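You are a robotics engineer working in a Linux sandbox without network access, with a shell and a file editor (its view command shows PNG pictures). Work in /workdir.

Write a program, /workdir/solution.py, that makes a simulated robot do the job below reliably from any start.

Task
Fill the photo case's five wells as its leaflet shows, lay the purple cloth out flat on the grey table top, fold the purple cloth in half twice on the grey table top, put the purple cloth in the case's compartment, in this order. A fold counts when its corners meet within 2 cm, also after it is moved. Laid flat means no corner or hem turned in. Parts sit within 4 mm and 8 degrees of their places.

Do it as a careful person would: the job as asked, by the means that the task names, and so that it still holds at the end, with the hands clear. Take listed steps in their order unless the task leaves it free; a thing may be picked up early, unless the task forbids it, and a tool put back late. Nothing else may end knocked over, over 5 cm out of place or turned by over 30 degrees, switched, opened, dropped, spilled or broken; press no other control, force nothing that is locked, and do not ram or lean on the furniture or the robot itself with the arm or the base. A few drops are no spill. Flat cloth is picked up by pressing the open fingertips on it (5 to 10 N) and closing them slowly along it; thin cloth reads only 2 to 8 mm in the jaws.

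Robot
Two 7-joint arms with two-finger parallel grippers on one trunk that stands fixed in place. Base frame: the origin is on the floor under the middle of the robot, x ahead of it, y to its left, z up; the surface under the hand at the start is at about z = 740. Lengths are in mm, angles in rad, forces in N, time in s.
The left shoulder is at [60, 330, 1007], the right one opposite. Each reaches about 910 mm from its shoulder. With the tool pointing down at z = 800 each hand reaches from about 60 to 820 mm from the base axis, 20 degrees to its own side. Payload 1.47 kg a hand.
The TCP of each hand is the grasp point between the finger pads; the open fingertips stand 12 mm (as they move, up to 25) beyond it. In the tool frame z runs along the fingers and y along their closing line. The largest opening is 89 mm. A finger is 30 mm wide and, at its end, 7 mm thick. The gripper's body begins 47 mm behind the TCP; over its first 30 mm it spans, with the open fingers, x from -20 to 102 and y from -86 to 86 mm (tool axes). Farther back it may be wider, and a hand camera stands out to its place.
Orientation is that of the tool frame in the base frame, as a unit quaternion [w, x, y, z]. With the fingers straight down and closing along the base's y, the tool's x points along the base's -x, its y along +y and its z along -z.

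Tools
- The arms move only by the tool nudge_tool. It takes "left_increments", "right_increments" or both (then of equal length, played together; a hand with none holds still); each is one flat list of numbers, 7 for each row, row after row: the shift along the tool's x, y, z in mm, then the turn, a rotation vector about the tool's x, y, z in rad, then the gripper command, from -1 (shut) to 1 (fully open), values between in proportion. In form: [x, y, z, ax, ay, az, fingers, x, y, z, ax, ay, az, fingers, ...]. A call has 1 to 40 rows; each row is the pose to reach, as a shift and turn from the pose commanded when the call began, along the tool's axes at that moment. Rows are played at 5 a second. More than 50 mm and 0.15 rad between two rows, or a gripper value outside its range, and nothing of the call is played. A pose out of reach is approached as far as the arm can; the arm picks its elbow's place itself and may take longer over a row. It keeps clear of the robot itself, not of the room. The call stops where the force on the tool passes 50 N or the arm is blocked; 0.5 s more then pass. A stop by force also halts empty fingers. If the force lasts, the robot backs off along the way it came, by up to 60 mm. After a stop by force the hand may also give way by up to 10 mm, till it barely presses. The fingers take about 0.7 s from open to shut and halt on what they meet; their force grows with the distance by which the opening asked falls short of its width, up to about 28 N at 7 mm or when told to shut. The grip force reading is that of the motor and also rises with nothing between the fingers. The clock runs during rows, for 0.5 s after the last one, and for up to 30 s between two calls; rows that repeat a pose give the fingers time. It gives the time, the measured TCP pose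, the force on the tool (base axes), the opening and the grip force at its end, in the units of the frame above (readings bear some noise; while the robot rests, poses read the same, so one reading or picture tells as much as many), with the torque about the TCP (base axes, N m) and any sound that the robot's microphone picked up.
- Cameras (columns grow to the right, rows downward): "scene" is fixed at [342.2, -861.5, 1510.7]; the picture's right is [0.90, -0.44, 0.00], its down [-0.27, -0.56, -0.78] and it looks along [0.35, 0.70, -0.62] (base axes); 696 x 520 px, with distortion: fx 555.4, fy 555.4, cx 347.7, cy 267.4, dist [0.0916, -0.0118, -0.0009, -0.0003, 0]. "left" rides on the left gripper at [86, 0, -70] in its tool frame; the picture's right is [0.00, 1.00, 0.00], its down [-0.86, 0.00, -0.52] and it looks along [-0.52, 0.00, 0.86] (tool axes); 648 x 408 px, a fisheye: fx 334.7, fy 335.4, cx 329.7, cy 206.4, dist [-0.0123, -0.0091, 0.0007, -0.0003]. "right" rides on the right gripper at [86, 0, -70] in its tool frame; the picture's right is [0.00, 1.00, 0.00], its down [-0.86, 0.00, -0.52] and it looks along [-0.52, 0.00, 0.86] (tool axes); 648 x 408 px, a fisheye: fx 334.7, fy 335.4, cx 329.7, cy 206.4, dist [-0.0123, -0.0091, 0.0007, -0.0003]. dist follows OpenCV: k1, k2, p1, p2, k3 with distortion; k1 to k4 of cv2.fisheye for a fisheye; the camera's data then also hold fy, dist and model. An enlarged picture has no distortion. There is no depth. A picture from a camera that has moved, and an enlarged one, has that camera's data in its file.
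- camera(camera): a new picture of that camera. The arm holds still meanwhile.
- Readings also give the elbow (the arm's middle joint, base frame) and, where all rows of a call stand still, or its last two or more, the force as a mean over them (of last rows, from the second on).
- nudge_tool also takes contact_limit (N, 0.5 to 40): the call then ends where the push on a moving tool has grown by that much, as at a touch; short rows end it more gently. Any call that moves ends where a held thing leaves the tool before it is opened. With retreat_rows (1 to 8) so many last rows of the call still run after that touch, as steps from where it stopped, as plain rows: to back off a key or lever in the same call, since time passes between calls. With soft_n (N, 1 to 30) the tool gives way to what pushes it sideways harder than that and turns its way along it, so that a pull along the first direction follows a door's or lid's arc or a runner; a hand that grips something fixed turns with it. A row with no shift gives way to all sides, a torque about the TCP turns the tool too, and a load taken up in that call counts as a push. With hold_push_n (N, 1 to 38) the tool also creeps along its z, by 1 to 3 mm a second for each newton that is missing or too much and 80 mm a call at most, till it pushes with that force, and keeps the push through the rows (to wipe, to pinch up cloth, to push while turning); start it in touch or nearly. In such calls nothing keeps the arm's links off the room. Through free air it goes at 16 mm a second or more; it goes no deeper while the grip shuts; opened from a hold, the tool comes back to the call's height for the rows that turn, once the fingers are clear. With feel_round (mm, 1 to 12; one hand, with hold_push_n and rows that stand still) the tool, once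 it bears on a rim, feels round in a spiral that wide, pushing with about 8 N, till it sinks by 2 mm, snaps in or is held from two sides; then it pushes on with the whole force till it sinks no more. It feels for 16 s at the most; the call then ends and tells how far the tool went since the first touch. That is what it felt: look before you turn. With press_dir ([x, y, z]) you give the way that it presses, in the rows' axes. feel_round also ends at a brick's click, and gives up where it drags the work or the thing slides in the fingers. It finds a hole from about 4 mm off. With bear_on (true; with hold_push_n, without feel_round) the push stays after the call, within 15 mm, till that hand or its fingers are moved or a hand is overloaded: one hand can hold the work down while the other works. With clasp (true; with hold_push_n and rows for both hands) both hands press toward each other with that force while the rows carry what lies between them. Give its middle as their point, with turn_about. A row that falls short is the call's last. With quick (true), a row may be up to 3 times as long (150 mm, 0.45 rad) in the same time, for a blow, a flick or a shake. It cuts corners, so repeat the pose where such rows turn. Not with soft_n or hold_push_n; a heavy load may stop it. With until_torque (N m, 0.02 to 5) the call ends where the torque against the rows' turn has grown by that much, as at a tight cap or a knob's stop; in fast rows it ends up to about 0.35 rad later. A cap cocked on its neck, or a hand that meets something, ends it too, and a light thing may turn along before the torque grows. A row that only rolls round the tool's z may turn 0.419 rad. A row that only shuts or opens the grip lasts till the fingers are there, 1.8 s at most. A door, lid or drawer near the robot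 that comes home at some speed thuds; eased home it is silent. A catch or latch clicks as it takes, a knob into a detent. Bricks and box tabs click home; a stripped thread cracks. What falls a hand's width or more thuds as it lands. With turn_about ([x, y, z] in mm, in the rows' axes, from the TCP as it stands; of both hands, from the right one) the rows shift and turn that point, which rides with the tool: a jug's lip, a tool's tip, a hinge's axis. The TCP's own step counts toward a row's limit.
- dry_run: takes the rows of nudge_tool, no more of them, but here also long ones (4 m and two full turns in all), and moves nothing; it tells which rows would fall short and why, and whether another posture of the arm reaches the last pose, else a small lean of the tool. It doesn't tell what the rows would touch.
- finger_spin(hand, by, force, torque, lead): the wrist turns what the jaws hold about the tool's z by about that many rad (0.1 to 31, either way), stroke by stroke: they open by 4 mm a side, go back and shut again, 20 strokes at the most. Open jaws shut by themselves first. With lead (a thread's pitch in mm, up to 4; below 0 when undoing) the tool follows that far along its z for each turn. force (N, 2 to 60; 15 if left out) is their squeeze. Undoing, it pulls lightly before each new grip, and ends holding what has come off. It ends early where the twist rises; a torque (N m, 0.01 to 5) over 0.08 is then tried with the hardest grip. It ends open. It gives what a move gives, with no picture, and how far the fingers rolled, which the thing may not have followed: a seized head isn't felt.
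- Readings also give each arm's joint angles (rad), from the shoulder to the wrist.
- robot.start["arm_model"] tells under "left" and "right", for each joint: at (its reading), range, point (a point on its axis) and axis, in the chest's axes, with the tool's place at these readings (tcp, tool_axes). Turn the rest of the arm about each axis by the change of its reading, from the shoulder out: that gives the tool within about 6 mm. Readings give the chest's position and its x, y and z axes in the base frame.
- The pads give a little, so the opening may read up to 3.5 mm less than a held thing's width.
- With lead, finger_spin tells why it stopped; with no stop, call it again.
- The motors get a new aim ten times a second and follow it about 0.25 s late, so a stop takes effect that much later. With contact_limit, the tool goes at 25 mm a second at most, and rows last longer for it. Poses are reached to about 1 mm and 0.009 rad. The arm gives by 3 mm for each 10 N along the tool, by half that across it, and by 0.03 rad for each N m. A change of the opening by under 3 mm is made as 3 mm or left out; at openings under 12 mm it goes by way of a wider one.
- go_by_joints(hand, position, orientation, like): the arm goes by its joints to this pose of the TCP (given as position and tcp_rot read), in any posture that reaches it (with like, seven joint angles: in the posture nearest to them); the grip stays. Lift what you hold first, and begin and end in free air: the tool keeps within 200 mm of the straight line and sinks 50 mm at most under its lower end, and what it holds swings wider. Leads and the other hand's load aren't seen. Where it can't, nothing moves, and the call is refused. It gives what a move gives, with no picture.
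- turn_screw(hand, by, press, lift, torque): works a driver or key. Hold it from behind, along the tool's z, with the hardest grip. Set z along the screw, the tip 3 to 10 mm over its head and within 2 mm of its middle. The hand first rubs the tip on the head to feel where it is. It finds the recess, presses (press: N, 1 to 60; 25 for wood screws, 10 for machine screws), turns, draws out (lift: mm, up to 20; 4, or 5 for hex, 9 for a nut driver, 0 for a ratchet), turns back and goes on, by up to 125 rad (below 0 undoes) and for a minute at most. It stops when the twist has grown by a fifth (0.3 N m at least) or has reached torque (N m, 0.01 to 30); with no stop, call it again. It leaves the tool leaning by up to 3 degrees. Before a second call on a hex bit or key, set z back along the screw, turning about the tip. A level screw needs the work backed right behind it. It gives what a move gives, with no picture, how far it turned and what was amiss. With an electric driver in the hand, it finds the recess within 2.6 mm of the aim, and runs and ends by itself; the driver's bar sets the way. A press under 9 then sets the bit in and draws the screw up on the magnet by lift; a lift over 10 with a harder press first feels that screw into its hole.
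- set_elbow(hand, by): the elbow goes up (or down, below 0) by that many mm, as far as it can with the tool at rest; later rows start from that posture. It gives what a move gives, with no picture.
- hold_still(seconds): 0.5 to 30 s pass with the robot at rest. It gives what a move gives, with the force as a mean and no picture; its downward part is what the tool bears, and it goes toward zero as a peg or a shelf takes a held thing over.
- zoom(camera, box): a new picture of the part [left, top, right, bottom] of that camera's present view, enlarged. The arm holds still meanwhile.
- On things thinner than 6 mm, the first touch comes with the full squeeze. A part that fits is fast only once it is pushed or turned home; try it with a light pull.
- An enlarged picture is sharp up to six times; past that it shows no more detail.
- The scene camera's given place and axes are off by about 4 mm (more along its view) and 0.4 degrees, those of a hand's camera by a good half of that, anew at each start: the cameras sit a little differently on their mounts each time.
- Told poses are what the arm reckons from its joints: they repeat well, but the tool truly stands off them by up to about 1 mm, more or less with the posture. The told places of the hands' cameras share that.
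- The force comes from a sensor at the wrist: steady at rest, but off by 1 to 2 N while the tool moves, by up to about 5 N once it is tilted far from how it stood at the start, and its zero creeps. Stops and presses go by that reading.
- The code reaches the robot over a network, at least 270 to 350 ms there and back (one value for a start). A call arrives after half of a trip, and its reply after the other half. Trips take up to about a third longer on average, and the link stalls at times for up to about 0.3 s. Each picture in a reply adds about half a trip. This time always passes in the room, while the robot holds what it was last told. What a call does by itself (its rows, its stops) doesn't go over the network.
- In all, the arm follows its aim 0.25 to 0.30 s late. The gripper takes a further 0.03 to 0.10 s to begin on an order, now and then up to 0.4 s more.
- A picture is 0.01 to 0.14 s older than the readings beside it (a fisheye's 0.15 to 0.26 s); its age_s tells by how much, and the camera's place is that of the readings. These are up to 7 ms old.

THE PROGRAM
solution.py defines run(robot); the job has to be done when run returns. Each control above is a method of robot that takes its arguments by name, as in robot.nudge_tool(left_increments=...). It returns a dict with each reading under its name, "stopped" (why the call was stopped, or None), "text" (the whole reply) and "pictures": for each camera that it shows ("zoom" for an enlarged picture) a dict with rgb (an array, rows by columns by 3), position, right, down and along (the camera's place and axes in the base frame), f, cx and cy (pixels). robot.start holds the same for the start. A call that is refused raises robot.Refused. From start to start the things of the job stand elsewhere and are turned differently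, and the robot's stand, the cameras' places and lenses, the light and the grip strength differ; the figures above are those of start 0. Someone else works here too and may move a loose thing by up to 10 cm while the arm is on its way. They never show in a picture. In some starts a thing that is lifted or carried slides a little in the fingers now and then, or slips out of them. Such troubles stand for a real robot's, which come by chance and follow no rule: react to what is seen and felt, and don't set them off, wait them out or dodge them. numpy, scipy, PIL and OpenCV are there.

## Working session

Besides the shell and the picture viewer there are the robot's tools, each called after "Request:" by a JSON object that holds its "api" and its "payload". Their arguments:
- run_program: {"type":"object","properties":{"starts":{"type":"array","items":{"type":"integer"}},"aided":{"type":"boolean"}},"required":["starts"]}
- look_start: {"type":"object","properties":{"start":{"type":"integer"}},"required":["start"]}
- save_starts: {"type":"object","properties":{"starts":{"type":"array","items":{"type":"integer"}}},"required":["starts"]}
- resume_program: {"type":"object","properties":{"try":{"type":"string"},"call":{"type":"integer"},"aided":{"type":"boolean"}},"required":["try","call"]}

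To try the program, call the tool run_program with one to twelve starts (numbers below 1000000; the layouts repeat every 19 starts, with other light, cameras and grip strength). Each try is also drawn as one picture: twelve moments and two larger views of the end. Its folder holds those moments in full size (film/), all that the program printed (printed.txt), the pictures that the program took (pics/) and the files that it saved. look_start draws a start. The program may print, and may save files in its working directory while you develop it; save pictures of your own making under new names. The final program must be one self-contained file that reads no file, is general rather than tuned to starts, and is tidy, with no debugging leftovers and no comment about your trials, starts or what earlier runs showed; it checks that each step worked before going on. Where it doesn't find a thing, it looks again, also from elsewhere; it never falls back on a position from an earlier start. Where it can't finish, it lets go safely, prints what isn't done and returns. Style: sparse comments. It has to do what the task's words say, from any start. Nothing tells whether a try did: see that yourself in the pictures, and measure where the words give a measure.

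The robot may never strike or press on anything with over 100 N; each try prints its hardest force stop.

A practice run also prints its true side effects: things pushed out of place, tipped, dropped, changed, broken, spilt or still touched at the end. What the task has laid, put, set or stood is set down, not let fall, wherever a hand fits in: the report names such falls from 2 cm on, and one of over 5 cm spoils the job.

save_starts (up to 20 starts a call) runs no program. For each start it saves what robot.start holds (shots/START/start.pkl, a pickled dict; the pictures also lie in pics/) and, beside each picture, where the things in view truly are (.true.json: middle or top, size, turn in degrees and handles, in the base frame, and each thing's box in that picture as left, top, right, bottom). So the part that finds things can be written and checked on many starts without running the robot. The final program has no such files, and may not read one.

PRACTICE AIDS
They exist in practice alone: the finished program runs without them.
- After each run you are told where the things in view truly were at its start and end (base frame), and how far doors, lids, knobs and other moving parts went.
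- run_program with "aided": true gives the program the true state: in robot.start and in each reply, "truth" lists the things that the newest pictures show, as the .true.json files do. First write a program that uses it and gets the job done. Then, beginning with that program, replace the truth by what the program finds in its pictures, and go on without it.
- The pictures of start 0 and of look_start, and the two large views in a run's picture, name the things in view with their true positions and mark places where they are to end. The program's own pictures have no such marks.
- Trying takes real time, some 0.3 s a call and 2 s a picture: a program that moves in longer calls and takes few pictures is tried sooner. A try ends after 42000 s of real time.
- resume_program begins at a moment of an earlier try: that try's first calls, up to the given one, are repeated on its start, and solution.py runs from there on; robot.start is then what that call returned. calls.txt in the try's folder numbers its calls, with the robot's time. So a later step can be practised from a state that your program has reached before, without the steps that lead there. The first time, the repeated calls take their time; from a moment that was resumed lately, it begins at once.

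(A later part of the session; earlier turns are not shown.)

```bash
cd /workdir && sed -n 1,330p src/cloth.py
```

```text
# ---------------------------------------------------------------- handling the cloth

PINCH_FORCE = 8.0
THICK_RIDGE = 3.0
TWO_LAYERS = 2.55
SLANT = 40
SURVEY_PITCH = 26
STROKED_DIAGONAL = 495.0
LOOP_PULL = 18.0
LOOP_STAGES = [(0, 0, 56, 8), (60, 0, 30, 8), (32, LOOP_PULL, 22, 12)]


def holds_cloth(hand):
    return 0.6 < hand.width < 22


def above(route, height, opening=None):
    return {hand: [(poses[0][0] + height * UP, poses[0][1], opening)] for hand, poses in route.items()}


def anywhere(centres, _):
    return excess(np.linalg.norm(centres - [480, 150], axis=-1), 150)


class Folder:
    def __init__(self, robot, room):
        self.robot, self.room, self.planner = robot, room, Planner(robot, room)
        self.chance = np.random.default_rng(0)
        self.ahead = 0.0
        self.last_held, self.curls, self.crease_insets = [], [], cycle((10, 20, 14))
        self.doubled = self.low_nose = self.rumpled = False
        self.tidyings = 0

    # ---- looking

    def survey(self, z=TABLE_Z + 2, yaw=180, lean=0):
        robot, room = self.robot, self.room
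        for _ in range(5):
            hand, aim = robot.left if room.cloth[1] > 0 else robot.right, at(room.cloth, TABLE_Z)
            robot.rearrange({hand: (*hand.vantage(aim, 500, yaw, lean - SURVEY_PITCH, SURVEY_PITCH), MAX_OPENING)})
            wide = robot.look(hand)
            heap = find_heap([wide], room.table)
            if heap is None:
                room.survey()
                continue
            room.cloth = (heap.min(0) + heap.max(0)) / 2
            if norm(room.cloth - aim[:2]) < 80:
                radius = np.abs(at(heap - room.cloth, 0) @ wide.axes[:, :2]).max() + 35
                shape = Silhouette(robot.zoom(hand, at(room.cloth, TABLE_Z), radius), room.cloth, z)
                if shape.share < 0.03:
                    continue
                say("survey", shape.centre, shape.share * 100, [(t.corner.round().tolist(), round(t.flaw, 1)) for t in shape.tips], [round(length_of(e)) for e in shape.edges])
                Spy.me.cloth()
                room.check_case(wide)
                return shape
        raise GiveUp("the cloth was not found")

    def calibrate(self, shape):
        """Learn how the left camera sits, from a second picture of the flat cloth with the hand turned round."""
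        hand, first = self.robot.left, shape.view
        other = self.survey(yaw=20)
        slides = turn([0, 1, 0], -SURVEY_PITCH)[:, :2]
        shift = slides @ np.linalg.lstsq(((first.tool[1] - other.view.tool[1]) @ slides)[:2], other.centre - shape.centre, rcond=None)[0]
        say("  left mount", shift)
        if norm(shift) < 9:
            hand.mount[:3] += shift
            other.view.remount(hand.mount)
        return Silhouette(other.view, other.centre, other.z)

    # ---- moving

    def approach(self, goals, shape):
        """Bring the hands over the cloth; with a shape, True only if it still lies so."""
        robot, first = self.robot, next(iter(goals))
        for hand in goals:
            robot.untangle(hand)
        return robot.rearrange(goals) and (shape is None or shape.matches(robot.look(first), first.pos))

    def touch(self, grasp, route, shape, hands=None):
        """Set the fingertips, or only those of some hands, on the cloth at the route's start."""
        if self.approach({hand: path[0] for hand, path in above(route, HOVER, grasp.opening).items()}, shape):
            if self.lower({hand: route[hand] for hand in hands or route}):
                return True
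            self.release(grasp.hands, grasp.opening)
        return False

    def lower(self, route):
        self.robot.follow(above(route, -2), speed=25, settle=0, contact_limit=5)
        return all(hand.pos[2] < poses[0][0][2] + 18 for hand, poses in route.items())

    def gather(self, hands, opening):
        """Press the open fingertips on the cloth and close them along it."""
        for _ in range(3):
            openings = [opening] * 3 + [*np.arange(opening - 8, 14, -8), 0, 0]
            if self.robot.play({hand: [(hand.pos, hand.rot, width) for width in openings] for hand in hands}, hold_push_n=PINCH_FORCE):
                return
            opening = min(hand.width for hand in hands)

    def pinch(self, grasp, route, shape=None):
        """Pinch the cloth up and try the hold."""
        if self.touch(grasp, route, shape):
            self.gather(route, grasp.opening)
            say("  pinched", [hand.width for hand in route])
            Spy.me.cloth()
            if all(map(holds_cloth, route)) and self.robot.follow(above(route, 18), speed=90) and all(map(holds_cloth, route)):
                say("  lifted", [hand.width for hand in route])
                return True
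            self.unpinch(route, grasp.opening)
        return False

    def clamp(self, hand, tip, opening):
        """Shut the fingers without pressing, their tips staying at that height."""
        self.robot.play({hand: [(tip - tip_length(max(width, 16)) * hand.rot[:, 2], hand.rot, width)
                                for width in [*np.arange(opening - 12, 18, -12), 16, 0, 0]]})

    def pinch_doubled(self, grasp, route, shape):
        """Raise the crease and draw it outward: both layers then rise in a loop between the open fingers at the other edge."""
        robot, (edge, crease), (tip, _, _) = self.robot, grasp.hands, grasp.start[0]
        if not self.touch(grasp, route, shape, [crease]):
            return False
        self.gather([crease], grasp.opening)
        say("  crease", crease.width)
        self.rumpled = True
        if holds_cloth(crease) and crease.width > TWO_LAYERS:
            outward, fingers, start = unit(at(grasp.start[1][0] - tip, 0)), edge.rot[:, 2], crease.pos
            tip = route[edge][0][0] + tip_length(grasp.opening) * fingers
            for lift, pull, opening, height in LOOP_STAGES:
                robot.follow({crease: [(start + lift * UP + pull * outward, None, None)],
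                              edge: [(tip + height * UP + pull * outward - tip_length(opening) * fingers, None, opening)]}, speed=60, settle=0)
                say("  LOOP", lift and robot.zoom(edge, tip + 26 * UP + pull * outward, 75) and Spy.me.n)
            self.clamp(edge, tip + height * UP + pull * outward, opening)
            say("  pinched", [hand.width for hand in route], robot.zoom(edge, tip + 26 * UP + pull * outward, 75) and Spy.me.n)
            if all(map(holds_cloth, route)) and edge.width > TWO_LAYERS:
                self.rumpled, self.tidyings = False, 0
                return True
            self.release([edge], 40)
        self.unpinch({crease: route[crease]}, grasp.opening, True)
        return False

    def unpinch(self, route, opening, smooth=False):
        self.robot.follow(above(route, 3), speed=25, settle=0, contact_limit=5)
        if smooth:
            self.robot.play({hand: [(hand.pos, hand.rot, width) for width in opening * ramp(np.arange(10), 3, 8)] for hand in route},
                            hold_push_n=PINCH_FORCE)
        self.release(list(route), opening)

    def scoop(self, grasp, route, shape):
        """Slip the lower of the slanted fingers under the raised crease and shut the upper one on it."""
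        robot = self.robot

        def poses(lead, back=0):
            return {hand: [(position + (grasp.opening - 4) / 2 * upper_side(rot) + at(lead * heading(grasp.ahead), 0) - back * rot[:, 2],
                            rot, grasp.opening)] for hand, ((position, rot, _), *_) in route.items()}

        if self.approach({hand: path[0] for hand, path in poses(16, HOVER).items()}, shape):
            robot.follow(poses(16, -4), speed=25, settle=0, contact_limit=2)
            say("  scoop height", [hand.pos[2] - path[0][0][2] for hand, path in poses(16).items()])
            if all(hand.pos[2] < path[0][0][2] + 8 for hand, path in poses(16).items()):
                robot.follow({hand: [(at(path[0][0], hand.pos[2]), None, None)] for hand, path in poses(0).items()}, speed=25, settle=0)
                robot.grip(route, 16, rows=4, settle=0)
                robot.grip(route, 0, settle=2)
                say("  scooped", [hand.width for hand in route])
                if all(map(holds_cloth, route)):
                    return True
            self.release(grasp.hands, grasp.opening)
        return False

    def nip(self, grasp, route, shape):
        """Pin the cloth with one finger just behind its crease, and turn the crease up with the other."""
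        (hand, ((position, rot, _), *_)), = route.items()
        outward = at(heading(grasp.ahead), 0) / 2
        if self.touch(grasp, {hand: [(position + (grasp.opening - 4) * outward, rot, None)]}, shape):
            self.robot.play({hand: [(hand.pos - (grasp.opening - max(width, 4)) * outward, hand.rot, width)
                                    for width in [grasp.opening] * 4 + [*np.arange(grasp.opening - 6, 14, -6), 0, 0]]}, hold_push_n=4)
            say("  nipped", hand.width, self.robot.zoom(hand, hand.fingertips(), 60) and Spy.me.n)
            Spy.me.cloth()
            if holds_cloth(hand) and hand.width > TWO_LAYERS:
                return True
            self.release([hand], grasp.opening)
        return False

    def release(self, hands, opening):
        robot = self.robot
        robot.grip(hands, opening, rows=2, settle=0)
        robot.follow({hand: [(hand.pos - 25 * hand.rot[:, 2] + height * UP, None, None) for height in (0, HOVER - 25)]
                      for hand in hands}, speed=120, settle=0)
        for hand in hands:
            self.shed(hand)

    def shed(self, hand):
        """If the cloth clings to an open finger, rub it off on the table."""
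        robot = self.robot
        for force in (6, 9, 12):
            if not clings(robot.look(hand, bare=True), hand):
                return
            say("  snag", hand.side)
            robot.move(hand, rot=tool_axes(hand.yaw()), opening=14)
            robot.move(hand, at(hand.pos, TABLE_Z + 20), speed=25, contact_limit=4)
            robot.grip([hand], 75, rows=6, hold_push_n=force)
            robot.move(hand, hand.pos + 90 * UP, speed=120)

    def carry(self, route, first, last):
        arrived = self.robot.follow({hand: poses[first:last] for hand, poses in route.items()}, speed=150)
        say("  w", [hand.width for hand in route])
        Spy.me.cloth()
        return all(holds_cloth(hand) and (arrived or norm(hand.pos - poses[last - 1][0]) < 25) for hand, poses in route.items())

    def lay(self, route, first, opening):
        """Follow the route to its end on the table and let go."""
        if all(map(holds_cloth, route)) and self.carry(route, first, -1):
            self.robot.follow({hand: poses[-1:] for hand, poses in route.items()}, speed=25, contact_limit=6)
            self.last_held = [(hand.fingertips()[:2], hand.width > THICK_RIDGE) for hand in route]
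            self.release(list(route), opening)
        else:
            self.put_down()

    def way_down(self, hands, sheet, lure=anywhere):
        """A route that lays the cloth which those hands hold now, or None."""
        tips = [hand.fingertips() for hand in hands]
        line = bearing(tips[0] - tips[1]) if len(hands) == 2 else hands[0].yaw()
        grasps = []
        for ahead in [self.ahead] if len(hands) == 2 else line + np.arange(0, 360, 90):
            flips = [90 * round(wrap(hand.yaw() - ahead) / 90) for hand in hands]
            grasps.append((0, Grasp(ahead, 30, hands, [(tip, ahead) for tip in tips], flips)))

        def frames(grasp, end, goal):
            return sheet.carry(grasp, grasp.middle, grasp.ahead, end, goal, sheet.span - 8) + sheet.lay(grasp, end, goal)

        way = self.planner.best_way(grasps, sheet, lure, frames, holding=True)
        if way:
            self.room.cloth = way[1] - sheet.hang / 2 * heading(way[2])
        return way and way[3]

    def put_down(self):
        """Lay the cloth on the table with one hand, if any still holds it."""
        robot = self.robot
        hand, idle = sorted(robot.hands, key=holds_cloth, reverse=True)
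        robot.grip([idle] if holds_cloth(hand) else robot.hands, 50)
        lift = [(at(hand.pos, max(hand.pos[2], TABLE_Z + 200)), None, None)]
        robot.follow({hand: 2 * lift, idle: [(at(idle.pos, max(idle.pos[2], TABLE_Z + 200)), None, None), idle.rest()]})
        if holds_cloth(hand):
            route = self.way_down([hand], Sheet(0, 380, 0, 12))
            if route and self.carry(route, 0, -1):
                robot.follow({hand: route[hand][-1:]}, speed=25, contact_limit=6)
            elif holds_cloth(hand):
                robot.move(hand, at(hand.pos, TABLE_Z + 45), speed=25, contact_limit=4)
            self.last_held = []
            self.release([hand], 44)

    # ---- laying it flat

    def corner_spot(self, tip, side, inset):
        """Where to pinch a tip across the edge before it (0) or after it (1), and the direction to close in."""
        along = tip.sides[side]
        inward = left_of(along) * (1 if side else -1)
        reach = 30 if tip.notch else np.clip(8 + (inset + 25) / np.tan(np.radians(tip.angle + 0.1)), 20, 60)
        return tip.corner + reach * along + inset * inward, bearing(-inward)

    def hems(self, shape, inset):
        """Pairs of pinches (place, closing direction) that may hold one hem, each with a doubt that is near 0 for a whole, plain one."""
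        frills = np.maximum(shape.bends(6), 0)
        for pair in permutations(shape.tips, 2):
            first, second = pair
            length = norm(first.corner - second.corner)
            again = [thick for tip in pair for xy, thick in self.last_held if norm(tip.xy - xy) < 60]
            doubt = 0.3 * len(again) + 0.8 * sum(again) + 1.5 * (len(again) > 1 and shape.share < 0.9)
            shortness = (CLOTH_SIDE - 10 - length) / (55 - 30 * ramp(shape.share, 0.7, 0.85))
            spots = [self.corner_spot(first, 1, inset), self.corner_spot(second, 0, inset)]
            yield (doubt + max((length - CLOTH_SIDE - 8) / 10, shortness, 0) + 0.35 * (first.flaw + second.flaw)
                   + min(shape.bulge(*pair) / 12, 5) + 1.8 * sum(shape.roughness(xy) for xy, _ in spots)), spots
            if shape.share < 0.3 and not (first.notch or second.notch):
                # In a heap the folds make smooth outlines, and a gathered hem a frilly one.
                arc = shape.between(*pair)
                yield (doubt + 3.5 - frills[arc].mean() / 6 + abs(2 * len(arc) - 0.58 * CLOTH_SIDE) / 70 + (first.angle + second.angle) / 100
                       + shape.bulge(*pair) / 80), [(tip.inside, facing([first.xy, second.xy])) for tip in pair]

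    def spread(self, shape, whim, over, inset):
        """Take the two tips likeliest to be the ends of a hem, pull them taut and draw the cloth over the table, if `over` on its other face."""
        robot, grasps, sure = self.robot, [], set()
        for doubt, spots in self.hems(shape, inset):
            if norm(spots[0][0] - spots[1][0]) > 80 and min(shape.depth(xy) for xy, _ in spots) > 6:
                ways = self.planner.grasps(bearing(spots[1][0] - spots[0][0]) - 90 + 180 * over, 50,
                                           [(xy, closing + 180 * over) for xy, closing in spots])
                sure.update(ways if doubt < 1.0 and shape.share > 0.75 else [])
                cost = 3 * doubt + whim * self.chance.random()
                grasps += [(cost, grasp) for grasp in ways]
        sheet = Sheet(CLOTH_SIDE - 42, 328 - inset, 90, 18, SLANT if over else -SLANT, self.room.table)
        faults = [bearing(xy - shape.centre) for xy in shape.edges[:, 0] if shape.share > 0.8 and shape.depth(xy) < -14]

        def lure(centres, goal):
            return anywhere(centres, goal) + 1.5 * (not sheet.scraped(goal))

        def outlook(grasp, goal):
            """The table's edge opens tucked corners that trail; others had best end on the near side, to trail next time."""
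            return sum(3 + 3 * ramp(abs(wrap(fault + goal - grasp.ahead)), 110, 45) for fault in faults
                       if not (sheet.scraped(goal) and abs(wrap(fault - grasp.ahead)) > 90)) / max(len(faults), 1) ** 0.5

        def frames(grasp, end, goal):
            middle, span = grasp.middle + (60 if over else -60) * heading(grasp.ahead), grasp.span - 6
            return [grasp.start, grasp.frame(middle, grasp.ahead, 140, span),
                    *sheet.carry(grasp, middle, grasp.ahead, end, goal, span), *sheet.lay(grasp, end, goal)]

        way = self.planner.best_way(sorted(grasps, key=lambda item: item[0])[:120], sheet, lure, frames, outlook=outlook)
        if way is None:
            return False
        say("  neat", "OVER" if over else "same" if inset < 30 else "deep", way[2], [c for c, g in grasps if g is way[0]], min(c for c, g in grasps))
        grasp, end, self.ahead, route = way
        if not self.pinch(grasp, route):
            return True
        self.room.cloth = end - sheet.hang / 2 * heading(self.ahead)
        if self.carry(route, 1, -4) and grasp not in sure:
            apart = at(heading(self.ahead + 90), 0) * (470 - grasp.span) / 2
            robot.follow({hand: [(hand.pos + side * apart, None, None)] for hand, side in zip(grasp.hands, grasp.sides)},
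                         speed=20, settle=0, contact_limit=3)
            span = norm(robot.left.fingertips() - robot.right.fingertips()) - 4
            say("  span", span, [hand.width for hand in route])
            Spy.me.cloth()
            if all(map(holds_cloth, route)):
                better = self.way_down(grasp.hands, Sheet(span, sheet.hang - 65 * ramp(span - sheet.span, 40, 130), 90, 18, sheet.slant, sheet.table), lure)
                if better or span < sheet.span:
                    self.lay(better, 0, 50) if better else self.put_down()
                    return True
        self.lay(route, -4, 50)
        return True

    def draw_out(self, shape):
        """Take the cloth anywhere with one hand and lay it where there is room."""
        spots = lattice(shape.centre - 200, shape.centre + 200, 20).reshape(-1, 2)
```

```bash
cd /workdir && sed -n 330,600p src/cloth.py
```

```text
        spots = lattice(shape.centre - 200, shape.centre + 200, 20).reshape(-1, 2)
        for xy in self.chance.permutation(spots[shape.depth(spots) > 25]):
            ahead = self.chance.uniform(0, 360)
            for grasp in self.planner.grasps(ahead, 44, [(xy, ahead)]):
                steered = self.planner.steer(grasp, [grasp.start, grasp.frame(xy, ahead, 300)])
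                if steered:
                    if self.pinch(grasp, steered[1]):
                        self.carry(steered[1], 1, 2)
                        self.put_down()
                    return
        raise GiveUp("the cloth cannot be reached")

    def is_flat(self, shape):
        return shape.share > 0.965 and shape.is_oblong((326, 350), (326, 350), 7, 11) and self.room.case.gap(shape.outline).min() > -3

    def flatten(self, shape, rounds=24):
        """Lay the cloth anew until it is flat. Pinches well inside a doubled edge take its top layer alone."""
        best, stale, over = 0.0, 0, False
        for _ in range(rounds):
            best, stale = (shape.share, 0) if shape.share > best + 0.04 else (best, stale + 1)
            inset = 45 if self.doubled or stale == 2 and shape.share < 0.7 else 18
            whim = stale if shape.share < 0.85 else stale / 3
            if (stale >= 4 and shape.share < 0.7 or self.doubled and shape.share < 0.35
                    or not (self.spread(shape, whim, over, inset) or self.spread(shape, whim, not over, inset))):
                self.draw_out(shape)
                best = 0.0
            shape, self.doubled = self.survey(), False
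            if self.is_flat(shape):
                return shape
            over = shape.share > 0.85 and stale % 9 == 8
        raise GiveUp("the cloth would not lie flat")

    def stroke(self, first, last, closings, opening, swing=0):
        """The easiest grasp and route by which one hand goes from one point on the cloth to another, or None."""
        ways = [(*steered, grasp) for closing in closings for grasp in self.planner.grasps(closing, opening, [(first, closing)])
                if (steered := self.planner.steer(grasp, [grasp.start, grasp.frame(last, closing + swing, self.room.ground(last) - TABLE_Z)]))]
        return min(ways, key=lambda way: way[0])[:0:-1] if ways else None

    def stretch(self, shape, ends, length, inset, force):
        """Press on the cloth near two points of its outline and slide them that far apart; False if the arms cannot."""
        along = unit(ends[1] - ends[0])
        ways = [(*steered, grasp) for closing in (bearing(along), bearing(along) + 90)
                for grasp in self.planner.grasps(bearing(along) - 90, 20, [(ends[0] + inset * along, closing), (ends[1] - inset * along, closing)])
                if (steered := self.planner.steer(grasp, [grasp.start]))]
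        if ways:
            _, route, grasp = min(ways, key=lambda way: way[0])
            if self.touch(grasp, route, shape):
                stroke = at(along, 0) * (length - length_of(ends)) / 2
                self.robot.play({hand: [(hand.pos + side * share * stroke, hand.rot, 20) for share in ramp(np.arange(10), 1, 8)]
                                 for hand, side in zip(grasp.hands, grasp.sides)}, hold_push_n=force)
                Spy.me.cloth()
                self.release(grasp.hands, 20)
        return bool(ways)

    def square_up(self, shape):
        """Where the weave is askew, stroke the cloth outward along its shorter diagonal; True if that was tried."""
        short, long = sorted((shape.edges[::2, 0], shape.edges[1::2, 0]), key=length_of)
        say("  diagonals", length_of(short), length_of(long))
        return length_of(long) - length_of(short) > 7 and self.stretch(shape, short, STROKED_DIAGONAL, 45, PINCH_FORCE)

    def press_corners(self, shape):
        """Flatten the corners whose tips are on the table; an arched one would turn under in the fold."""
        for corner, height in self.curls:
            inward = unit(shape.centre - corner)
            way = height < 6 and self.stroke(corner + 2 * inward, corner + 18 * inward, bearing(inward) + np.array([0, 45, 90, 135]), 10)
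            if way:
                (hand, (first, last)), = way[1].items()
                if self.approach({hand: (first[0] + HOVER * UP, first[1], 10)}, None):
                    self.lower({hand: [last]})
                    say("  IRON", corner, height, hand.pos[2] - last[0][2], hand.force)
                    self.release([hand], 10)

    def smooth_strip(self, shape):
        self.rumpled = False
        return self.stretch(shape, [shape.edge_facing(self.ahead + side).mean(0) for side in (90, -90)], CLOTH_SIDE + 6, 32, 5)

    # ---- folding

    def turning(self, centres, ahead):
        """For each free wall's inward heading: the degrees that cloth at those places must turn on its way in."""
        way = self.room.compartment().centre - centres
        course = np.degrees(np.arctan2(way[..., 1], way[..., 0]))
        return {entry: np.abs(wrap(course - ahead)) + np.abs(wrap(entry - course))
                for entry in self.room.case.yaw + np.array([90, 180, 270])}

    def lure_strip(self, centres, goal):
        left, right = (np.linalg.norm(centres - hand.shoulder[:2], axis=-1) for hand in self.robot.hands)
        turning = np.min([list(self.turning(centres, goal + side).values()) for side in (90, -90)], axis=(0, 1))
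        in_line = ramp(abs(wrap(2 * goal + 56)), 70, 30)
        return 2 * in_line + excess(right - 630, 70) + excess(340 - left, 40) + excess(turning, 120)

    def lure_packet(self, centres, goal):
        right = np.linalg.norm(centres - self.robot.right.shoulder[:2], axis=-1)
        turning = np.min(list(self.turning(centres, goal).values()), axis=0)
        return excess(turning, 30) + excess(right - 600, 200) + excess(62 - self.room.case.gap(centres + 88 * heading(goal)), 8)

    def curl_cost(self, shape, ahead):
        """Corners that curl up do least harm in the leading half, which comes to lie underneath."""
        return sum(excess(z - 12, 6) if (xy - shape.centre) @ heading(ahead) > 0 else excess(z - 5, 4) for xy, z in self.curls)

    def least_curl(self, shape):
        self.curls = shape.curls(self.survey(yaw=270, lean=32))
        say("  curls", [(xy.round().tolist(), round(z, 1)) for xy, z in self.curls], [round(self.curl_cost(shape, facing(edge)), 1) for edge in shape.edges])
        return min(self.curl_cost(shape, facing(edge)) for edge in shape.edges)

    def middles(self, shape, insets):
        """Spots on the middles of opposite long edges, the edge that trailed last coming first."""
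        pairs = [sorted(pair, key=lambda edge: edge.mean(0) @ heading(self.ahead)) for pair in zip(shape.edges[:2], shape.edges[2:])]
        return [[shape.inside(edge, inset) for edge, inset in zip(pair, insets)] for pair in pairs if length_of(pair[0]) > 250]

    def abreast(self, spots, opening):
        return [grasp for ahead in bearing(spots[0] - spots[1]) + np.array([90, -90])
                for grasp in self.planner.grasps(ahead, opening, [(xy, ahead) for xy in spots])]

    def across_strip(self, spots):
        """Grasps on the open edge and the crease; the hand at the open edge has its camera on the outside."""
        grasps = [grasp for grasp in self.abreast(spots, 48) if heading(grasp.start[0][1]) @ (spots[1] - spots[0]) > 0]
        for grasp in grasps:
            grasp.staggers, grasp.pitch_play = [(HOVER, 0), (35, 0), (8, 30), (8, 60)], 6
        return grasps

    def halve(self, shape, grasps, sheet, lure, pinch, pull=0, fit=None):
        """Lift the cloth by two middles, so that its halves hang together, and lay it down; False if the arms cannot."""
        def frames(grasp, end, goal):
            middle, span = grasp.middle + pull * unit(grasp.start[1][0][:2] - grasp.middle), sheet.span - 2
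            return [grasp.start, grasp.frame(middle, grasp.ahead, sheet.top, min(grasp.span, span)),
                    *sheet.carry(grasp, middle, grasp.ahead, end, goal, span), *sheet.lay(grasp, end, goal)]

        way = self.planner.best_way([(2 * self.curl_cost(shape, grasp.ahead), grasp) for grasp in grasps], sheet, lure, frames, fit=fit)
        if way and pinch(way[0], way[3], shape):
            _, end, self.ahead, route = way
            self.room.cloth, self.doubled, self.curls = end - sheet.hang / 2 * heading(self.ahead), True, []
            self.lay(route, 1, 32)
        return bool(way)

    def fold(self, shape):
        @cache
        def foldable(x, y, goal):
            return all(any(self.planner.steer(grasp, [grasp.start]) for grasp in self.across_strip([x, y] - np.outer([132, 12], heading(goal + error))))
                       for error in (-5, 5))

        grasps = [grasp for spots in self.middles(shape, (22, 22)) for grasp in self.abreast(spots, 46)]
        span = min([CLOTH_SIDE - 46] + [grasp.span for grasp in grasps])
        return self.halve(shape, grasps, Sheet(span, 157, 80, 12, SLANT, tug=50), self.lure_strip, self.pinch, fit=foldable)

    def fold_again(self, shape):
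        grasps = [grasp for spots in self.middles(shape, (24, next(self.crease_insets))) for grasp in self.across_strip(spots)]
        sheet = Sheet(min([150] + [grasp.span for grasp in grasps]), 150, 70, 12, SLANT, tug=100)
        return self.halve(shape, grasps, sheet, self.lure_packet, self.pinch_doubled, LOOP_PULL)

    def by_the_nose(self, shape, low):
        crease = shape.edge_facing(self.ahead)
        inset, slant = (21, 8) if low else (10, SLANT if self.room.case.gap(crease.mean(0)) > 90 else 32)
        return self.planner.grasps(facing(crease), 40, [(shape.inside(crease, inset), facing(crease))], slant)

    def take_nose(self, grasp, route, shape):
        if (self.nip if self.low_nose else self.scoop)(grasp, route, shape):
            return True
        self.low_nose = not self.low_nose
        return False

    def tidy(self, shape):
        """Draw the folded cloth up over the table's edge, which evens out its layers; False if the arms cannot."""
        sheet = Sheet(0, 155, 90, 12, SLANT, self.room.table)

        def lure(centres, goal):
            return self.lure_packet(centres, goal) / 3 + 99 * (not sheet.scraped(goal))

        def frames(grasp, end, goal):
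            return [grasp.start, grasp.frame(shape.centre, grasp.ahead, sheet.top),
                    *sheet.carry(grasp, shape.centre, grasp.ahead, end, goal, 0), *sheet.lay(grasp, end, goal)]

        way = self.planner.best_way([(0, grasp) for grasp in self.by_the_nose(shape, self.low_nose)], sheet, lure, frames)
        if way and self.take_nose(way[0], way[3], shape):
            _, end, self.ahead, route = way
            say("  tidy", self.ahead)
            self.room.cloth, self.tidyings = end - sheet.hang / 2 * heading(self.ahead), self.tidyings + 1
            self.lay(route, 1, 32)
        return bool(way)

    def is_strip(self, shape):
        return shape.is_oblong((150, 184), (315, 362), 15, 24)

    def is_packet(self, shape):
        return shape.is_oblong((145, 190), (145, 196), 12, 24)

    # ---- putting it in the case

    def ways_in(self, grasp, centre):
        """Frames that draw the folded cloth low over a wall of the compartment, or else lift it in, with their costs."""
        room = self.room
        goal, hanging = room.compartment().centre, Sheet(0, 150, 30, 22, SLANT)
        s = np.linspace(0.1, 1, 10)
        for entry, turning in self.turning(centre, grasp.ahead).items():
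            # Dragged cloth follows like a trailer with its axle behind the middle.
            first, last = centre - 45 * heading(grasp.ahead), goal - 45 * heading(entry)
            pull = norm(last - first) / 3
            curve = BPoly(np.array([first, first + pull * heading(grasp.ahead), last - pull * heading(entry), last])[:, None], [0, 1])
            course = unit(curve(s, 1))
            track, tips = curve(s) + 45 * course, curve(s) + (41 + norm(grasp.middle - centre)) * course
            heights = np.minimum(np.interp(np.linalg.norm(tips - tips[-1], axis=1), (0, 60, 170), (22, 58, 70)), 15 + 220 * s)
            yield (excess(turning, 45) + excess(80 - room.foam().gap(track).min(), 10),
                   [grasp.frame(xy, bearing(way), height, 0, SLANT) for xy, way, height in zip(tips, course, heights)])
            yield (5 + turning / 200, [grasp.frame(centre, grasp.ahead, 200),
                                       *hanging.carry(grasp, centre, grasp.ahead, tips[-1], entry, 0), *hanging.lay(grasp, tips[-1], entry)])

    def settle_in(self, shape):
        """Press on the folded cloth in the compartment and slide it square into the middle."""
        goal = self.room.compartment()
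        swing = np.mean([wrap(4 * (goal.yaw - facing(edge))) / 4 for edge in shape.edges])
        spot = shape.centre + 25 * unit(goal.centre - shape.centre)
        end = goal.centre + (turn(UP, swing) @ at(spot - shape.centre, 0))[:2]
        way = self.stroke(spot, end, goal.yaw + np.array([0, 45, 90, 135]), 60, swing)
        say("  settle", end - spot, swing, bool(way))
        if way and self.touch(*way, None):
            hand = way[0].hands[0]
            self.robot.play({hand: [(hand.pos + share * at(end - spot, 0), turn(UP, share * swing) @ hand.rot, 60)
                                    for share in ramp(np.arange(14), 3, 12)]}, hold_push_n=6)
            self.release([hand], 60)
        return bool(way)

    def stow(self, shape):
        room = self.room
        self.robot.rearrange({})
        room.look_for_case()
        if room.compartment().gap(shape.centre) < 0:
            return self.settle_in(shape)
        if self.tidyings < (1 if shape.is_oblong((160, 180), (160, 180), 6, 10) else 3) and self.tidy(shape):
            return True
        ways = []
        for grasp in self.by_the_nose(shape, self.low_nose):
            for cost, frames in self.ways_in(grasp, shape.centre):
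                steered = self.planner.steer(grasp, [grasp.start] + frames)
                if steered:
                    ways.append((cost + steered[0] + 0.5 * (grasp.hands[0] is self.robot.left), grasp, steered[1]))
        if not ways:
            return False
        cost, grasp, route = min(ways, key=lambda way: way[0])
        say("  stow", cost, grasp.hands[0].side, round(grasp.ahead), [p[0].round().tolist() for p in route[grasp.hands[0]][::5]], [round(angle_between(p[1][:, 2], -UP)) for p in route[grasp.hands[0]]])
        if self.take_nose(grasp, route, shape):
            room.cloth = room.compartment().centre
            self.lay(route, 1, 32)
        return True

    def is_stowed(self, shape):
        self.robot.rearrange({})
        self.room.look_for_case()
        say("  inside", self.room.compartment().gap(shape.outline).max())
        return self.room.compartment().gap(shape.outline).max() < 3 and self.is_packet(shape)
```

```bash
cd /workdir && grep -v '^\[' runs/067_start193/log.txt | grep -n -E 'inspect|grasp|stand|DROP|STOP|held' | tail -32 | cut -c1-150; cat dev.py | head -60; cat v/lens1.py | head -30; cat v/insp2.py
```

```text
64:  grasp [283.9, -404.4, 793.9] 75.0 15.0 15.6 47.0
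66:DROP ball head [395.9, -225.4] 11.1
67:  inspect ball head [417.6, -158.3, 765.4] 10.2 16.6 [280.0, -206.0, 755.0]
71:  inspect ball head [255.6, -201.8, 754.2] 91.5 53.4 [280.0, -206.0, 755.0]
72:  grasp [260.6, -203.0, 770.1] -13.1 11.0 16.3 47.0
74:  stand at [595.0, -260.0, 740.0] -40.0 90 12.5
75:  held [-13.1, 0.2, 8.7] 6.3 38.4
76:  inspect ball head [603.0, -267.2, 755.2] 91.3 77.0 [603.0, -267.0, 755.0]
77:  grasp [603.8, -267.9, 771.1] -221.1 11.0 17.3 47.0
79:  stand at [595.0, -260.0, 740.0] -200.0 90 9.6
80:  held [-0.1, 0.7, 0.6] 1.4 98.8
81:  inspect ball head [596.1, -259.1, 755.4] 89.0 83.1 [596.0, -258.0, 755.0]
82:  grasp [597.1, -259.5, 771.2] -199.9 11.0 17.3 47.0
84:  stand at [595.0, -260.0, 740.0] -200.0 90 12.1
85:  held [-0.7, 1.0, 0.6] 1.0 97.8
86:  inspect ball head [596.6, -260.4, 754.6] 89.2 83.4 [596.0, -259.0, 754.0]
87:  grasp [597.6, -260.8, 770.3] -199.8 11.0 16.5 47.0
89:  stand at [595.0, -260.0, 740.0] -200.0 90 11.8
90:  held [-0.7, 1.1, 0.7] 0.6 94.1
91:  inspect ball head [596.8, -259.8, 754.7] 89.3 83.9 [597.0, -259.0, 754.0]
92:  grasp [597.8, -260.2, 770.5] -199.3 11.0 16.3 47.0
94:  stand at [595.0, -260.0, 740.0] -200.0 90 11.8
95:  held [-1.0, 0.7, -0.0] 0.6 94.8
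96:  inspect ball head [597.9, -255.2, 754.2] 89.3 82.5 [598.0, -254.0, 754.0]
97:  grasp [598.9, -255.6, 769.9] -199.8 11.0 15.1 47.0
99:  stand at [595.0, -260.0, 740.0] -200.0 90 11.8
100:  held [-0.5, 0.8, -0.4] 0.5 93.1
101:  inspect ball head [596.1, -260.2, 754.4] 89.3 80.2 [596.0, -259.0, 754.0]
102:  grasp [597.1, -260.6, 770.2] -199.4 11.0 16.4 47.0
104:  stand at [595.0, -260.0, 740.0] -200.0 90 11.6
105:  held [-3.1, 0.5, 3.9] 8.6 64.8
106:STOPPED the ball head could not be put in its well
"""helpers for experiments"""
import sys,time,pickle,os,json
for _f in open('/workdir/src/ORDER').read().split(): exec(compile(open(f'/workdir/src/{_f}.py').read(),_f+'.py','exec'))
class Spy:
    """logs calls; keeps the truth if there is one"""
    def __init__(s,api):
        Spy.me=s; s._a=api; s.start=dict(api.start); s.Refused=api.Refused; s.n=0; s.truth={}; s.pics=[]; s.state=s.start
        s.no=int(os.getcwd().split('start')[-1]); s0=f'/workdir/v/start{s.no}.pkl'
        if s.start.get('t')==0: pickle.dump(s.start,open(s0,'wb'))
        else:
            s0=pickle.load(open(s0,'rb')); s.start['arm_model']=s0['arm_model']; s.start['pictures']=s0['pictures']
        s.log=open('log.txt','w',buffering=1); s._t(s.start); s.t0=time.time()
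        if 'left_position' not in s.start: s.start.update({k:v for k,v in s.hold_still(seconds=0.5).items() if k!='pictures'})
    def _t(s,r):
        for t in r.get('truth') or []: s.truth[t['name']]=t
    def say(s,*a): print(*a,file=s.log)
    def __getattr__(s,name):
        def call(**kw):
            if time.time()-s.t0>getattr(Spy,'cap',9e9): Spy.cap=9e9; raise GiveUp('CAP')
            t=time.time(); r=getattr(s._a,name)(**kw); s.n+=1; s._t(r)
            opts={k:(len(v)//7 if k.endswith('increments') else np.round(v).tolist() if k=='box' else v) for k,v in kw.items()}
            line=f"[{s.n}] {name} {opts} real={time.time()-t:.1f}/{time.time()-s.t0:.0f}".replace('_increments','').replace("'",'').replace('nudge_tool ','')
            if 'left_position' in r:
                s.state=r
                line+=f" t={r['t']}"
                for h in ('left','right'):
                    if h+'_increments' in kw or kw.get('hand')==h: line+=f" {h[0].upper()}{r[h+'_position']} F{r[h+'_ft_force']} w{r[h+'_width']} q{np.round(r[h+'_joint angles'],1).tolist()}".replace(', ',',')
                extra=[l for l in r['text'].split('\n') if not l.startswith(('left_','right_','t:','chest','left joints','right joints'))]
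                if extra: line+=' !! '+str(extra)[:170]
            elif name=='dry_run': line+=r['text']
            for c,p in r.get('pictures',{}).items():
                side=kw.get('camera'); q=dict(p); q['rgb']=cv2.imencode('.png',p['rgb'])[1]
                q.update(n=s.n,side=side,truth=dict(s.truth),tool=[s.state.get(f'{side}_{k}') for k in ('position','tcp_rot','width')])
                os.makedirs('pk',exist_ok=True); pickle.dump(q,open(f'pk/{s.n:03d}.pkl','wb'))
            s.say(line)
            return r
        return call
    def cloth(s):
        t=s.truth.get('purple cloth')
        if t: s.say('   true',np.int32(t['own_corners']).tolist(),t['lies_open'],t['top_z'],'d',[round(norm(np.subtract(t['own_corners'][i],t['own_corners'][j]))) for i,j in ((0,1),(1,2),(2,3),(3,0),(0,2),(1,3))]); return np.array(t['own_corners'])
def cam_pose(cam_at,yaw,pitch):
    R=tool_axes(yaw,pitch); return np.array(cam_at,float)-R@CAMERA_IN_TOOL,R
def load(f):
    q=pickle.load(open(f,'rb')); q['rgb']=cv2.imdecode(q['rgb'],1); tool=None
    if q['tool'][0] is not None:
        w,x,y,z=q['tool'][1]; tool=(np.array(q['tool'][0]),Rotation.from_quat([x,y,z,w]).as_matrix(),q['tool'][2])
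    v=View(q,tool); v.truth=q['truth']; v.side=q['side']; v.n=q['n']; v.width=q['tool'][2]; return v

def say(*a): print(*[np.round(x,1).tolist() if isinstance(x,(np.ndarray,float)) else x for x in a],file=Spy.me.log if hasattr(Spy,'me') else sys.stdout)
class TrueRoom:
    def __init__(s,x):
        sys.path.insert(0,'/workdir'); T={}
        for c in ['scene','left','right']:
            for t in json.load(open(f'/workdir/shots/{x.no%19}/pics/000_{c}.true.json'))['things']: T[t['name']]=t
        s.table=Box(T['grey table top']['top'],0,787,910); c=T['orange photo case']; s.case=Box(c['centre'],c['yaw']+90,336,216,766); s.cloth=np.array(T['purple cloth']['centre'][:2])
import glob
def views(d): return [load(f) for f in sorted(glob.glob(d+'/pk/*.pkl'))]
from dev import *
import re
def mount(d):
    m=re.search(r'calibrated (\[.*?\])',open(d+'/log.txt').read()); return np.array(eval(m.group(1)))
def pair(d,ns):
    vs=[load(f'{d}/pk/{n:03d}.pkl') for n in ns]
    w=load(sorted(glob.glob(d+'/pk/*.pkl'))[1]); c=colour_cast(w)
    for v in vs: v.remount(mount(d)); v.cast=c
    return vs
if __name__=='__main__':
  K=KINDS[1]
  for d,ns in (('runs/066_start177',(57,59)),('runs/066_start176',(139,141)),('runs/066_start177',(94,96))):
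    vs=pair(d,ns); T=vs[-1].truth['macro lens']; print(T)
    c=np.array(T['centre'],float) if ns[0]!=94 else np.array([537,-15,759.])
    res=[]
    for ax in [UP,-UP]+TOPPLED[::2]:
        p=refine_part(vs,Part(K,c,ax)); res.append(p)
    res.sort(key=lambda p:-p.score)
    for p in res[:6]: print('  ',p.centre.round(1),round(p.tilt),round(bearing(p.axis)),round(p.score,2))
    p=res[0]
    for v in vs:
        F=p.frame(v.origin); hs=np.arange(0,38.1,1)
        pts=p.foot+np.stack([np.c_[np.tile(18.8*heading(a),(len(hs),1)),hs] for a in range(-40,41,10)])@F
        t=np.nanmedian(v.tone(pts),axis=0); print((t[:,0]*100).round().astype(int)); print((t[:,1]*100).round().astype(int));print((t[:,2]*100).round().astype(int))
from dev import *
exec(open('v/lens1.py').read().split("if __name__")[0])
COLOURS['red']=lambda rg,gb,light: ramp(rg-gb,0.1,0.3)
if 0: x=(0,
         [(0, 18.6, "black"), (8, 19, "black"), (32.3, 19, "black"), (34.1,19,"red"),(38, 18.6, "black"), (38, 15.4, "black"), (38, 0, "blue")],
         KINDS[1].rims)
def hues(p,views):
    R={}
    for v in views:
        F=p.frame(v.origin); out=heading(np.arange(0,360,15))
        for a,b,c in zip(p.kind.profile,p.kind.profile[1:],p.kind.colours):
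            if not c: continue
            h,r=(a+b)/2; d=unit(b-a); pts=p.foot+at(r*out,h)@F; n=at(d[0]*out,-d[1])@F
            w=np.maximum(dot(n,unit(v.origin-pts)),0)*norm(b-a)*r/10
            s=R.setdefault(c,np.zeros(2)); s+=[(w*likeness(v.tone(pts),c)).sum(),w.sum()]
    return ' '.join(f'{c}:{100*s[0]/(s[1]+1e-9):.0f}/{s[1]:.0f}' for c,s in R.items())
def locate(views, kind, guess, reach, ground):
    best = Part(kind, guess, UP)
    for axes, view in product(([UP], TOPPLED), views):
        match = match_part(view, kind, guess, reach, ground, axes)
        if match.score > 0.1:
            best = max(best, refine_part(views, match), key=lambda part: part.score)
        if best.score > 0.72:
            return best
    for axis in [UP] + TOPPLED if best.score > 0.25 else []:
        best = max(best, refine_part(views, Part(kind, best.centre, axis)), key=lambda part: part.score)
    return best
for d in sorted(glob.glob(sys.argv[1])):
    if not os.path.exists(d+'/log.txt'): continue
    L=open(d+'/log.txt').read().split('\n'); z=[]
    if not any('calibrated' in l for l in L): continue
    for l in L:
        m=re.match(r'\[(\d+)\] zoom',l)
        if m: z.append(int(m.group(1)))
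        m=re.match(r'  inspect (\w+ \w+) (\[.*?\]) (\S+) (\S+) (.*)',l)
        if m:
            name,c,tilt,score=m.group(1),np.array(eval(m.group(2))),float(m.group(3)),float(m.group(4))
            if score>72 and tilt<8 and np.random.rand()<.9: continue
            if not os.path.exists(f'{d}/pk/{z[-1]:03d}.pkl'): continue
            vs=pair(d,z[-2:]); K=[k for k in KINDS if k.name==name][0]; T=vs[-1].truth.get(name)
            P=[np.eye(3)-np.outer(r,r) for r in (v.rays(v.size/2) for v in vs)]; A=sum(P); b=sum(p@v.origin for p,v in zip(P,vs)); g=np.linalg.solve(A,b)
            t=time.time(); p=locate_part(vs,K,g,30,740 if g[2]<763 else 749 if g[2]<775 else 766)
            e=norm(p.centre-T['centre']) if T else -1
            if p.score>.42: print('T' if e<8 else 'F',name.split()[-1],d[5:].replace('start',''),z[-1],'old',round(tilt),round(score),'new',round(p.tilt),round(p.score*100),'z',round(p.centre[2]),'err',round(e),T and T.get('tilt'),hues(p,vs),flush=True)
```

```bash
cd /workdir && cat build.py; cat v/x_66.py; cat fake.py | head -120
```

```text
"""build.py [dev]: dev = thin loader of a frozen copy with logging; else the final file"""
import sys,re,time
src=''.join(open(f'/workdir/src/{f}.py').read() for f in open('/workdir/src/ORDER').read().split())
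if sys.argv[1:]:
    spy=open('/workdir/dev.py').read(); spy=spy[spy.index('class Spy'):]
    out=src+'\nimport sys,time,pickle,os,json\n'+spy
    for f in sys.argv[2:]: out+=open(f).read()
else:
    lines=[l for l in src.split('\n') if not re.match(r'\s*(say\(|Spy\.me)',l) and not l.endswith('# dev')]
    out='\n'.join(lines)
compile(out,'solution.py','exec'); open('/workdir/solution.py','w').write(out); print(len(out.split('\n')),'lines')

Spy.cap=85*60
_bw0=Planner.best_way
def _bw(self,grasps,sheet,*a,**k):
    self.way=_bw0(self,grasps,sheet,*a,**k); self.sheet=sheet; return self.way
Planner.best_way=_bw
def _true(): return np.array(Spy.me.truth['purple cloth']['own_corners'])
_fold0=Folder.fold
def _fold(self,shape):
    C=_true(); r=_fold0(self,shape); self.order=None
    if r:
        self.top=(C[:,:2]-C[:,:2].mean(0))@heading(self.planner.way[0].ahead)<0
        say('  F1Z',[('T' if t else 'B')+str(round(z-741)) for t,z in zip(self.top,C[:,2])])
    return r
Folder.fold=_fold
_lc0=Folder.least_curl
def _lc(self,shape):
    r=_lc0(self,shape); C=_true()
    say('  CURL',[(round(z),round(C[np.linalg.norm(C[:,:2]-xy,axis=1).argmin(),2]-741)) for xy,z in self.curls],r); return r
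Folder.least_curl=_lc
def _rep(f,name,goal,side):
    C=_true()[f.order]; m=C.mean(0); D=C-m; a=heading(goal)
    say('  REP',name,'fwd',(D[:,:2]@a).round(),'lat',(side*D[:,:2]@left_of(a)).round(),'z',(C[:,2]-741).round(),'max',round(np.linalg.norm(C[:,None]-C,axis=2).max()),[h.width for h in f.robot.hands])
_pd0=Folder.pinch_doubled
def _pd(self,grasp,route,shape):
    C=_true(); front=(C[:,:2]-grasp.middle)@heading(grasp.ahead)>0
    pick=lambda t,f:int(np.argmax((self.top==t)&(front==f)))
    self.order=[pick(1,1),pick(0,1),pick(0,0),pick(1,0)]; self.side=side=grasp.sides[0]
    say('  STRIP lat',(side*(C[self.order,:2]-C[:,:2].mean(0))@heading(grasp.ahead+90)).round(),'along',((C[self.order,:2]-grasp.middle)@heading(grasp.ahead)).round(),'z',C[self.order,2]-741,'inset',round(shape.depth(grasp.start[1][0])))
    return _pd0(self,grasp,route,shape)
Folder.pinch_doubled=_pd
_survey0=Folder.survey
def _survey(self,*a,**k):
    s=_survey0(self,*a,**k)
    if getattr(self,'order',None) and s.share<0.3: _rep(self,'seen',self.ahead,self.side)
    return s
Folder.survey=_survey
_work0=Job.work
def _work(self):
    _work0(self); say('SUCCESS')
Job.work=_work
"""offline planner test with a fake robot and synthetic cloth"""
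exec(open("/workdir/lay.py").read().split("if _"+"_name")[0])
import time
class Poly:
    """a view that shows a purple polygon"""
    def __init__(s,pts): s.p=np.array(pts,float)
    def tone(s,P):
        inside=Prism(s.p,0).gap(P)<0
        return np.where(inside[...,None],[0.3,-0.5,-0.5],[0,0,0])
def setup(n):
    T=truth(n)
    class Api: start=pickle.load(open(f'/workdir/shots/{n}/start.pkl','rb'))
    b=Robot(Api); room=Room(b)
    room.table=Box(T['grey table top']['top'],0,797,920); c=T['orange photo case']
    room.case=Box(c['centre'],bearing(np.subtract(T["case's compartment"]['top'],c['centre'])),336,216,766)
    if n==3: room.case=Box([479,-105],83.7,336,216,766)
    for k,t in T.items():
        if 'leaflet' in k: room.leaflet=Box(t['centre'],t['yaw'],*t['size'][:2],1010)
    for k,y in zip(KINDS,(-70,-35,0,35,70)): room.parts[k]=Part(k,at(room.case.point([-90,y]),752+k.height/2),UP)
    return b,room
class F(Folder):
    def pinch(s,grasp,route,shape=None,closing=0): s.got=(grasp,route); return False
    scoop=nip=touch=pinch_doubled=pinch
def spy(f):
    old=f.planner.best_way
    def bw(*a,**k): f.way=old(*a,**k); return f.way
    f.planner.best_way=bw
def sil(box): return Silhouette(Poly(box.corners()),box.centre,742)
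def heap(n):
    s=[s for s in pickle.load(open('v/set.pkl','rb')) if s['k']==0 and int(s['d'].split('start')[1])%19==n][-1]
    v=load(f"{s['d']}/pk/{s['n']:03d}.pkl"); first=[load(g) for g in sorted(glob.glob(s['d']+'/pk/*.pkl'))[:2]]; v.cast=colour_cast([g for g in first if g.side==v.side][0])
    print('  true',s['C'][[1,0],:2].round().tolist()); return Silhouette(v,s['c'],742)
if __name__=='__main__':
  for n in map(int,sys.argv[1:]):
    b,room=setup(n); f=F(b,room); spy(f); print('== layout',n,'comp',room.compartment().centre.round(),round(room.case.yaw),'brink',round(room.table.centre[0]-398),'left',round(room.table.centre[1]+460)); t=time.time()
    box=Box(truth(n)['purple cloth']['centre'],20,190,170)
    for i in range(int(os.environ.get('R',3))):
        f.hems=(lambda sh,ins,a=f.way[2]+180*(i==1): [(d+5*(abs(wrap(bearing(sp[1][0]-sp[0][0])-90-a))>45),sp) for d,sp in Folder.hems(f,sh,ins)]) if i else f.hems
        if not f.spread(sil(box) if i else heap(n),0,False,18): print('NO SPREAD'); break
        box=Box(f.way[1]-150*heading(f.way[2]),f.way[2],340,340)
    for sg in (1,-1):
        if not f.square_up(Silhouette(Poly(box.corners()+sg*8*np.outer([1,1,-1,-1],box.axes[0])),box.centre,742)): print('NO SQUARE')
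    if not f.fold(sil(box)): print('NO FOLD1'); continue
    box=Box(f.way[1]-70*heading(f.way[2]),f.way[2],168,340)
    f.ahead=f.way[2]
    if not f.smooth_strip(sil(Box(box.centre,box.yaw,168,230))): print('NO SMOOTH')
    if not f.fold_again(sil(box)): print('NO FOLD2'); continue
    box=Box(f.way[1]-70*heading(f.way[2]),f.way[2],165,168); f.ahead=f.way[2]
    b.rearrange=lambda g:0; room.look_for_case=lambda:0
    for low in (True,False):
        f.low_nose=low
        if not f.tidy(sil(box)): print('NO TIDY')
    if f.way: box=Box(f.way[1]-70*heading(f.way[2]),f.way[2],165,168); f.ahead=f.way[2]
    f.tidied=True; f.low_nose=False
    for _ in range(2):
        if not f.stow(sil(box)): print('NO STOW')
    print('  %.1fs'%(time.time()-t))
```

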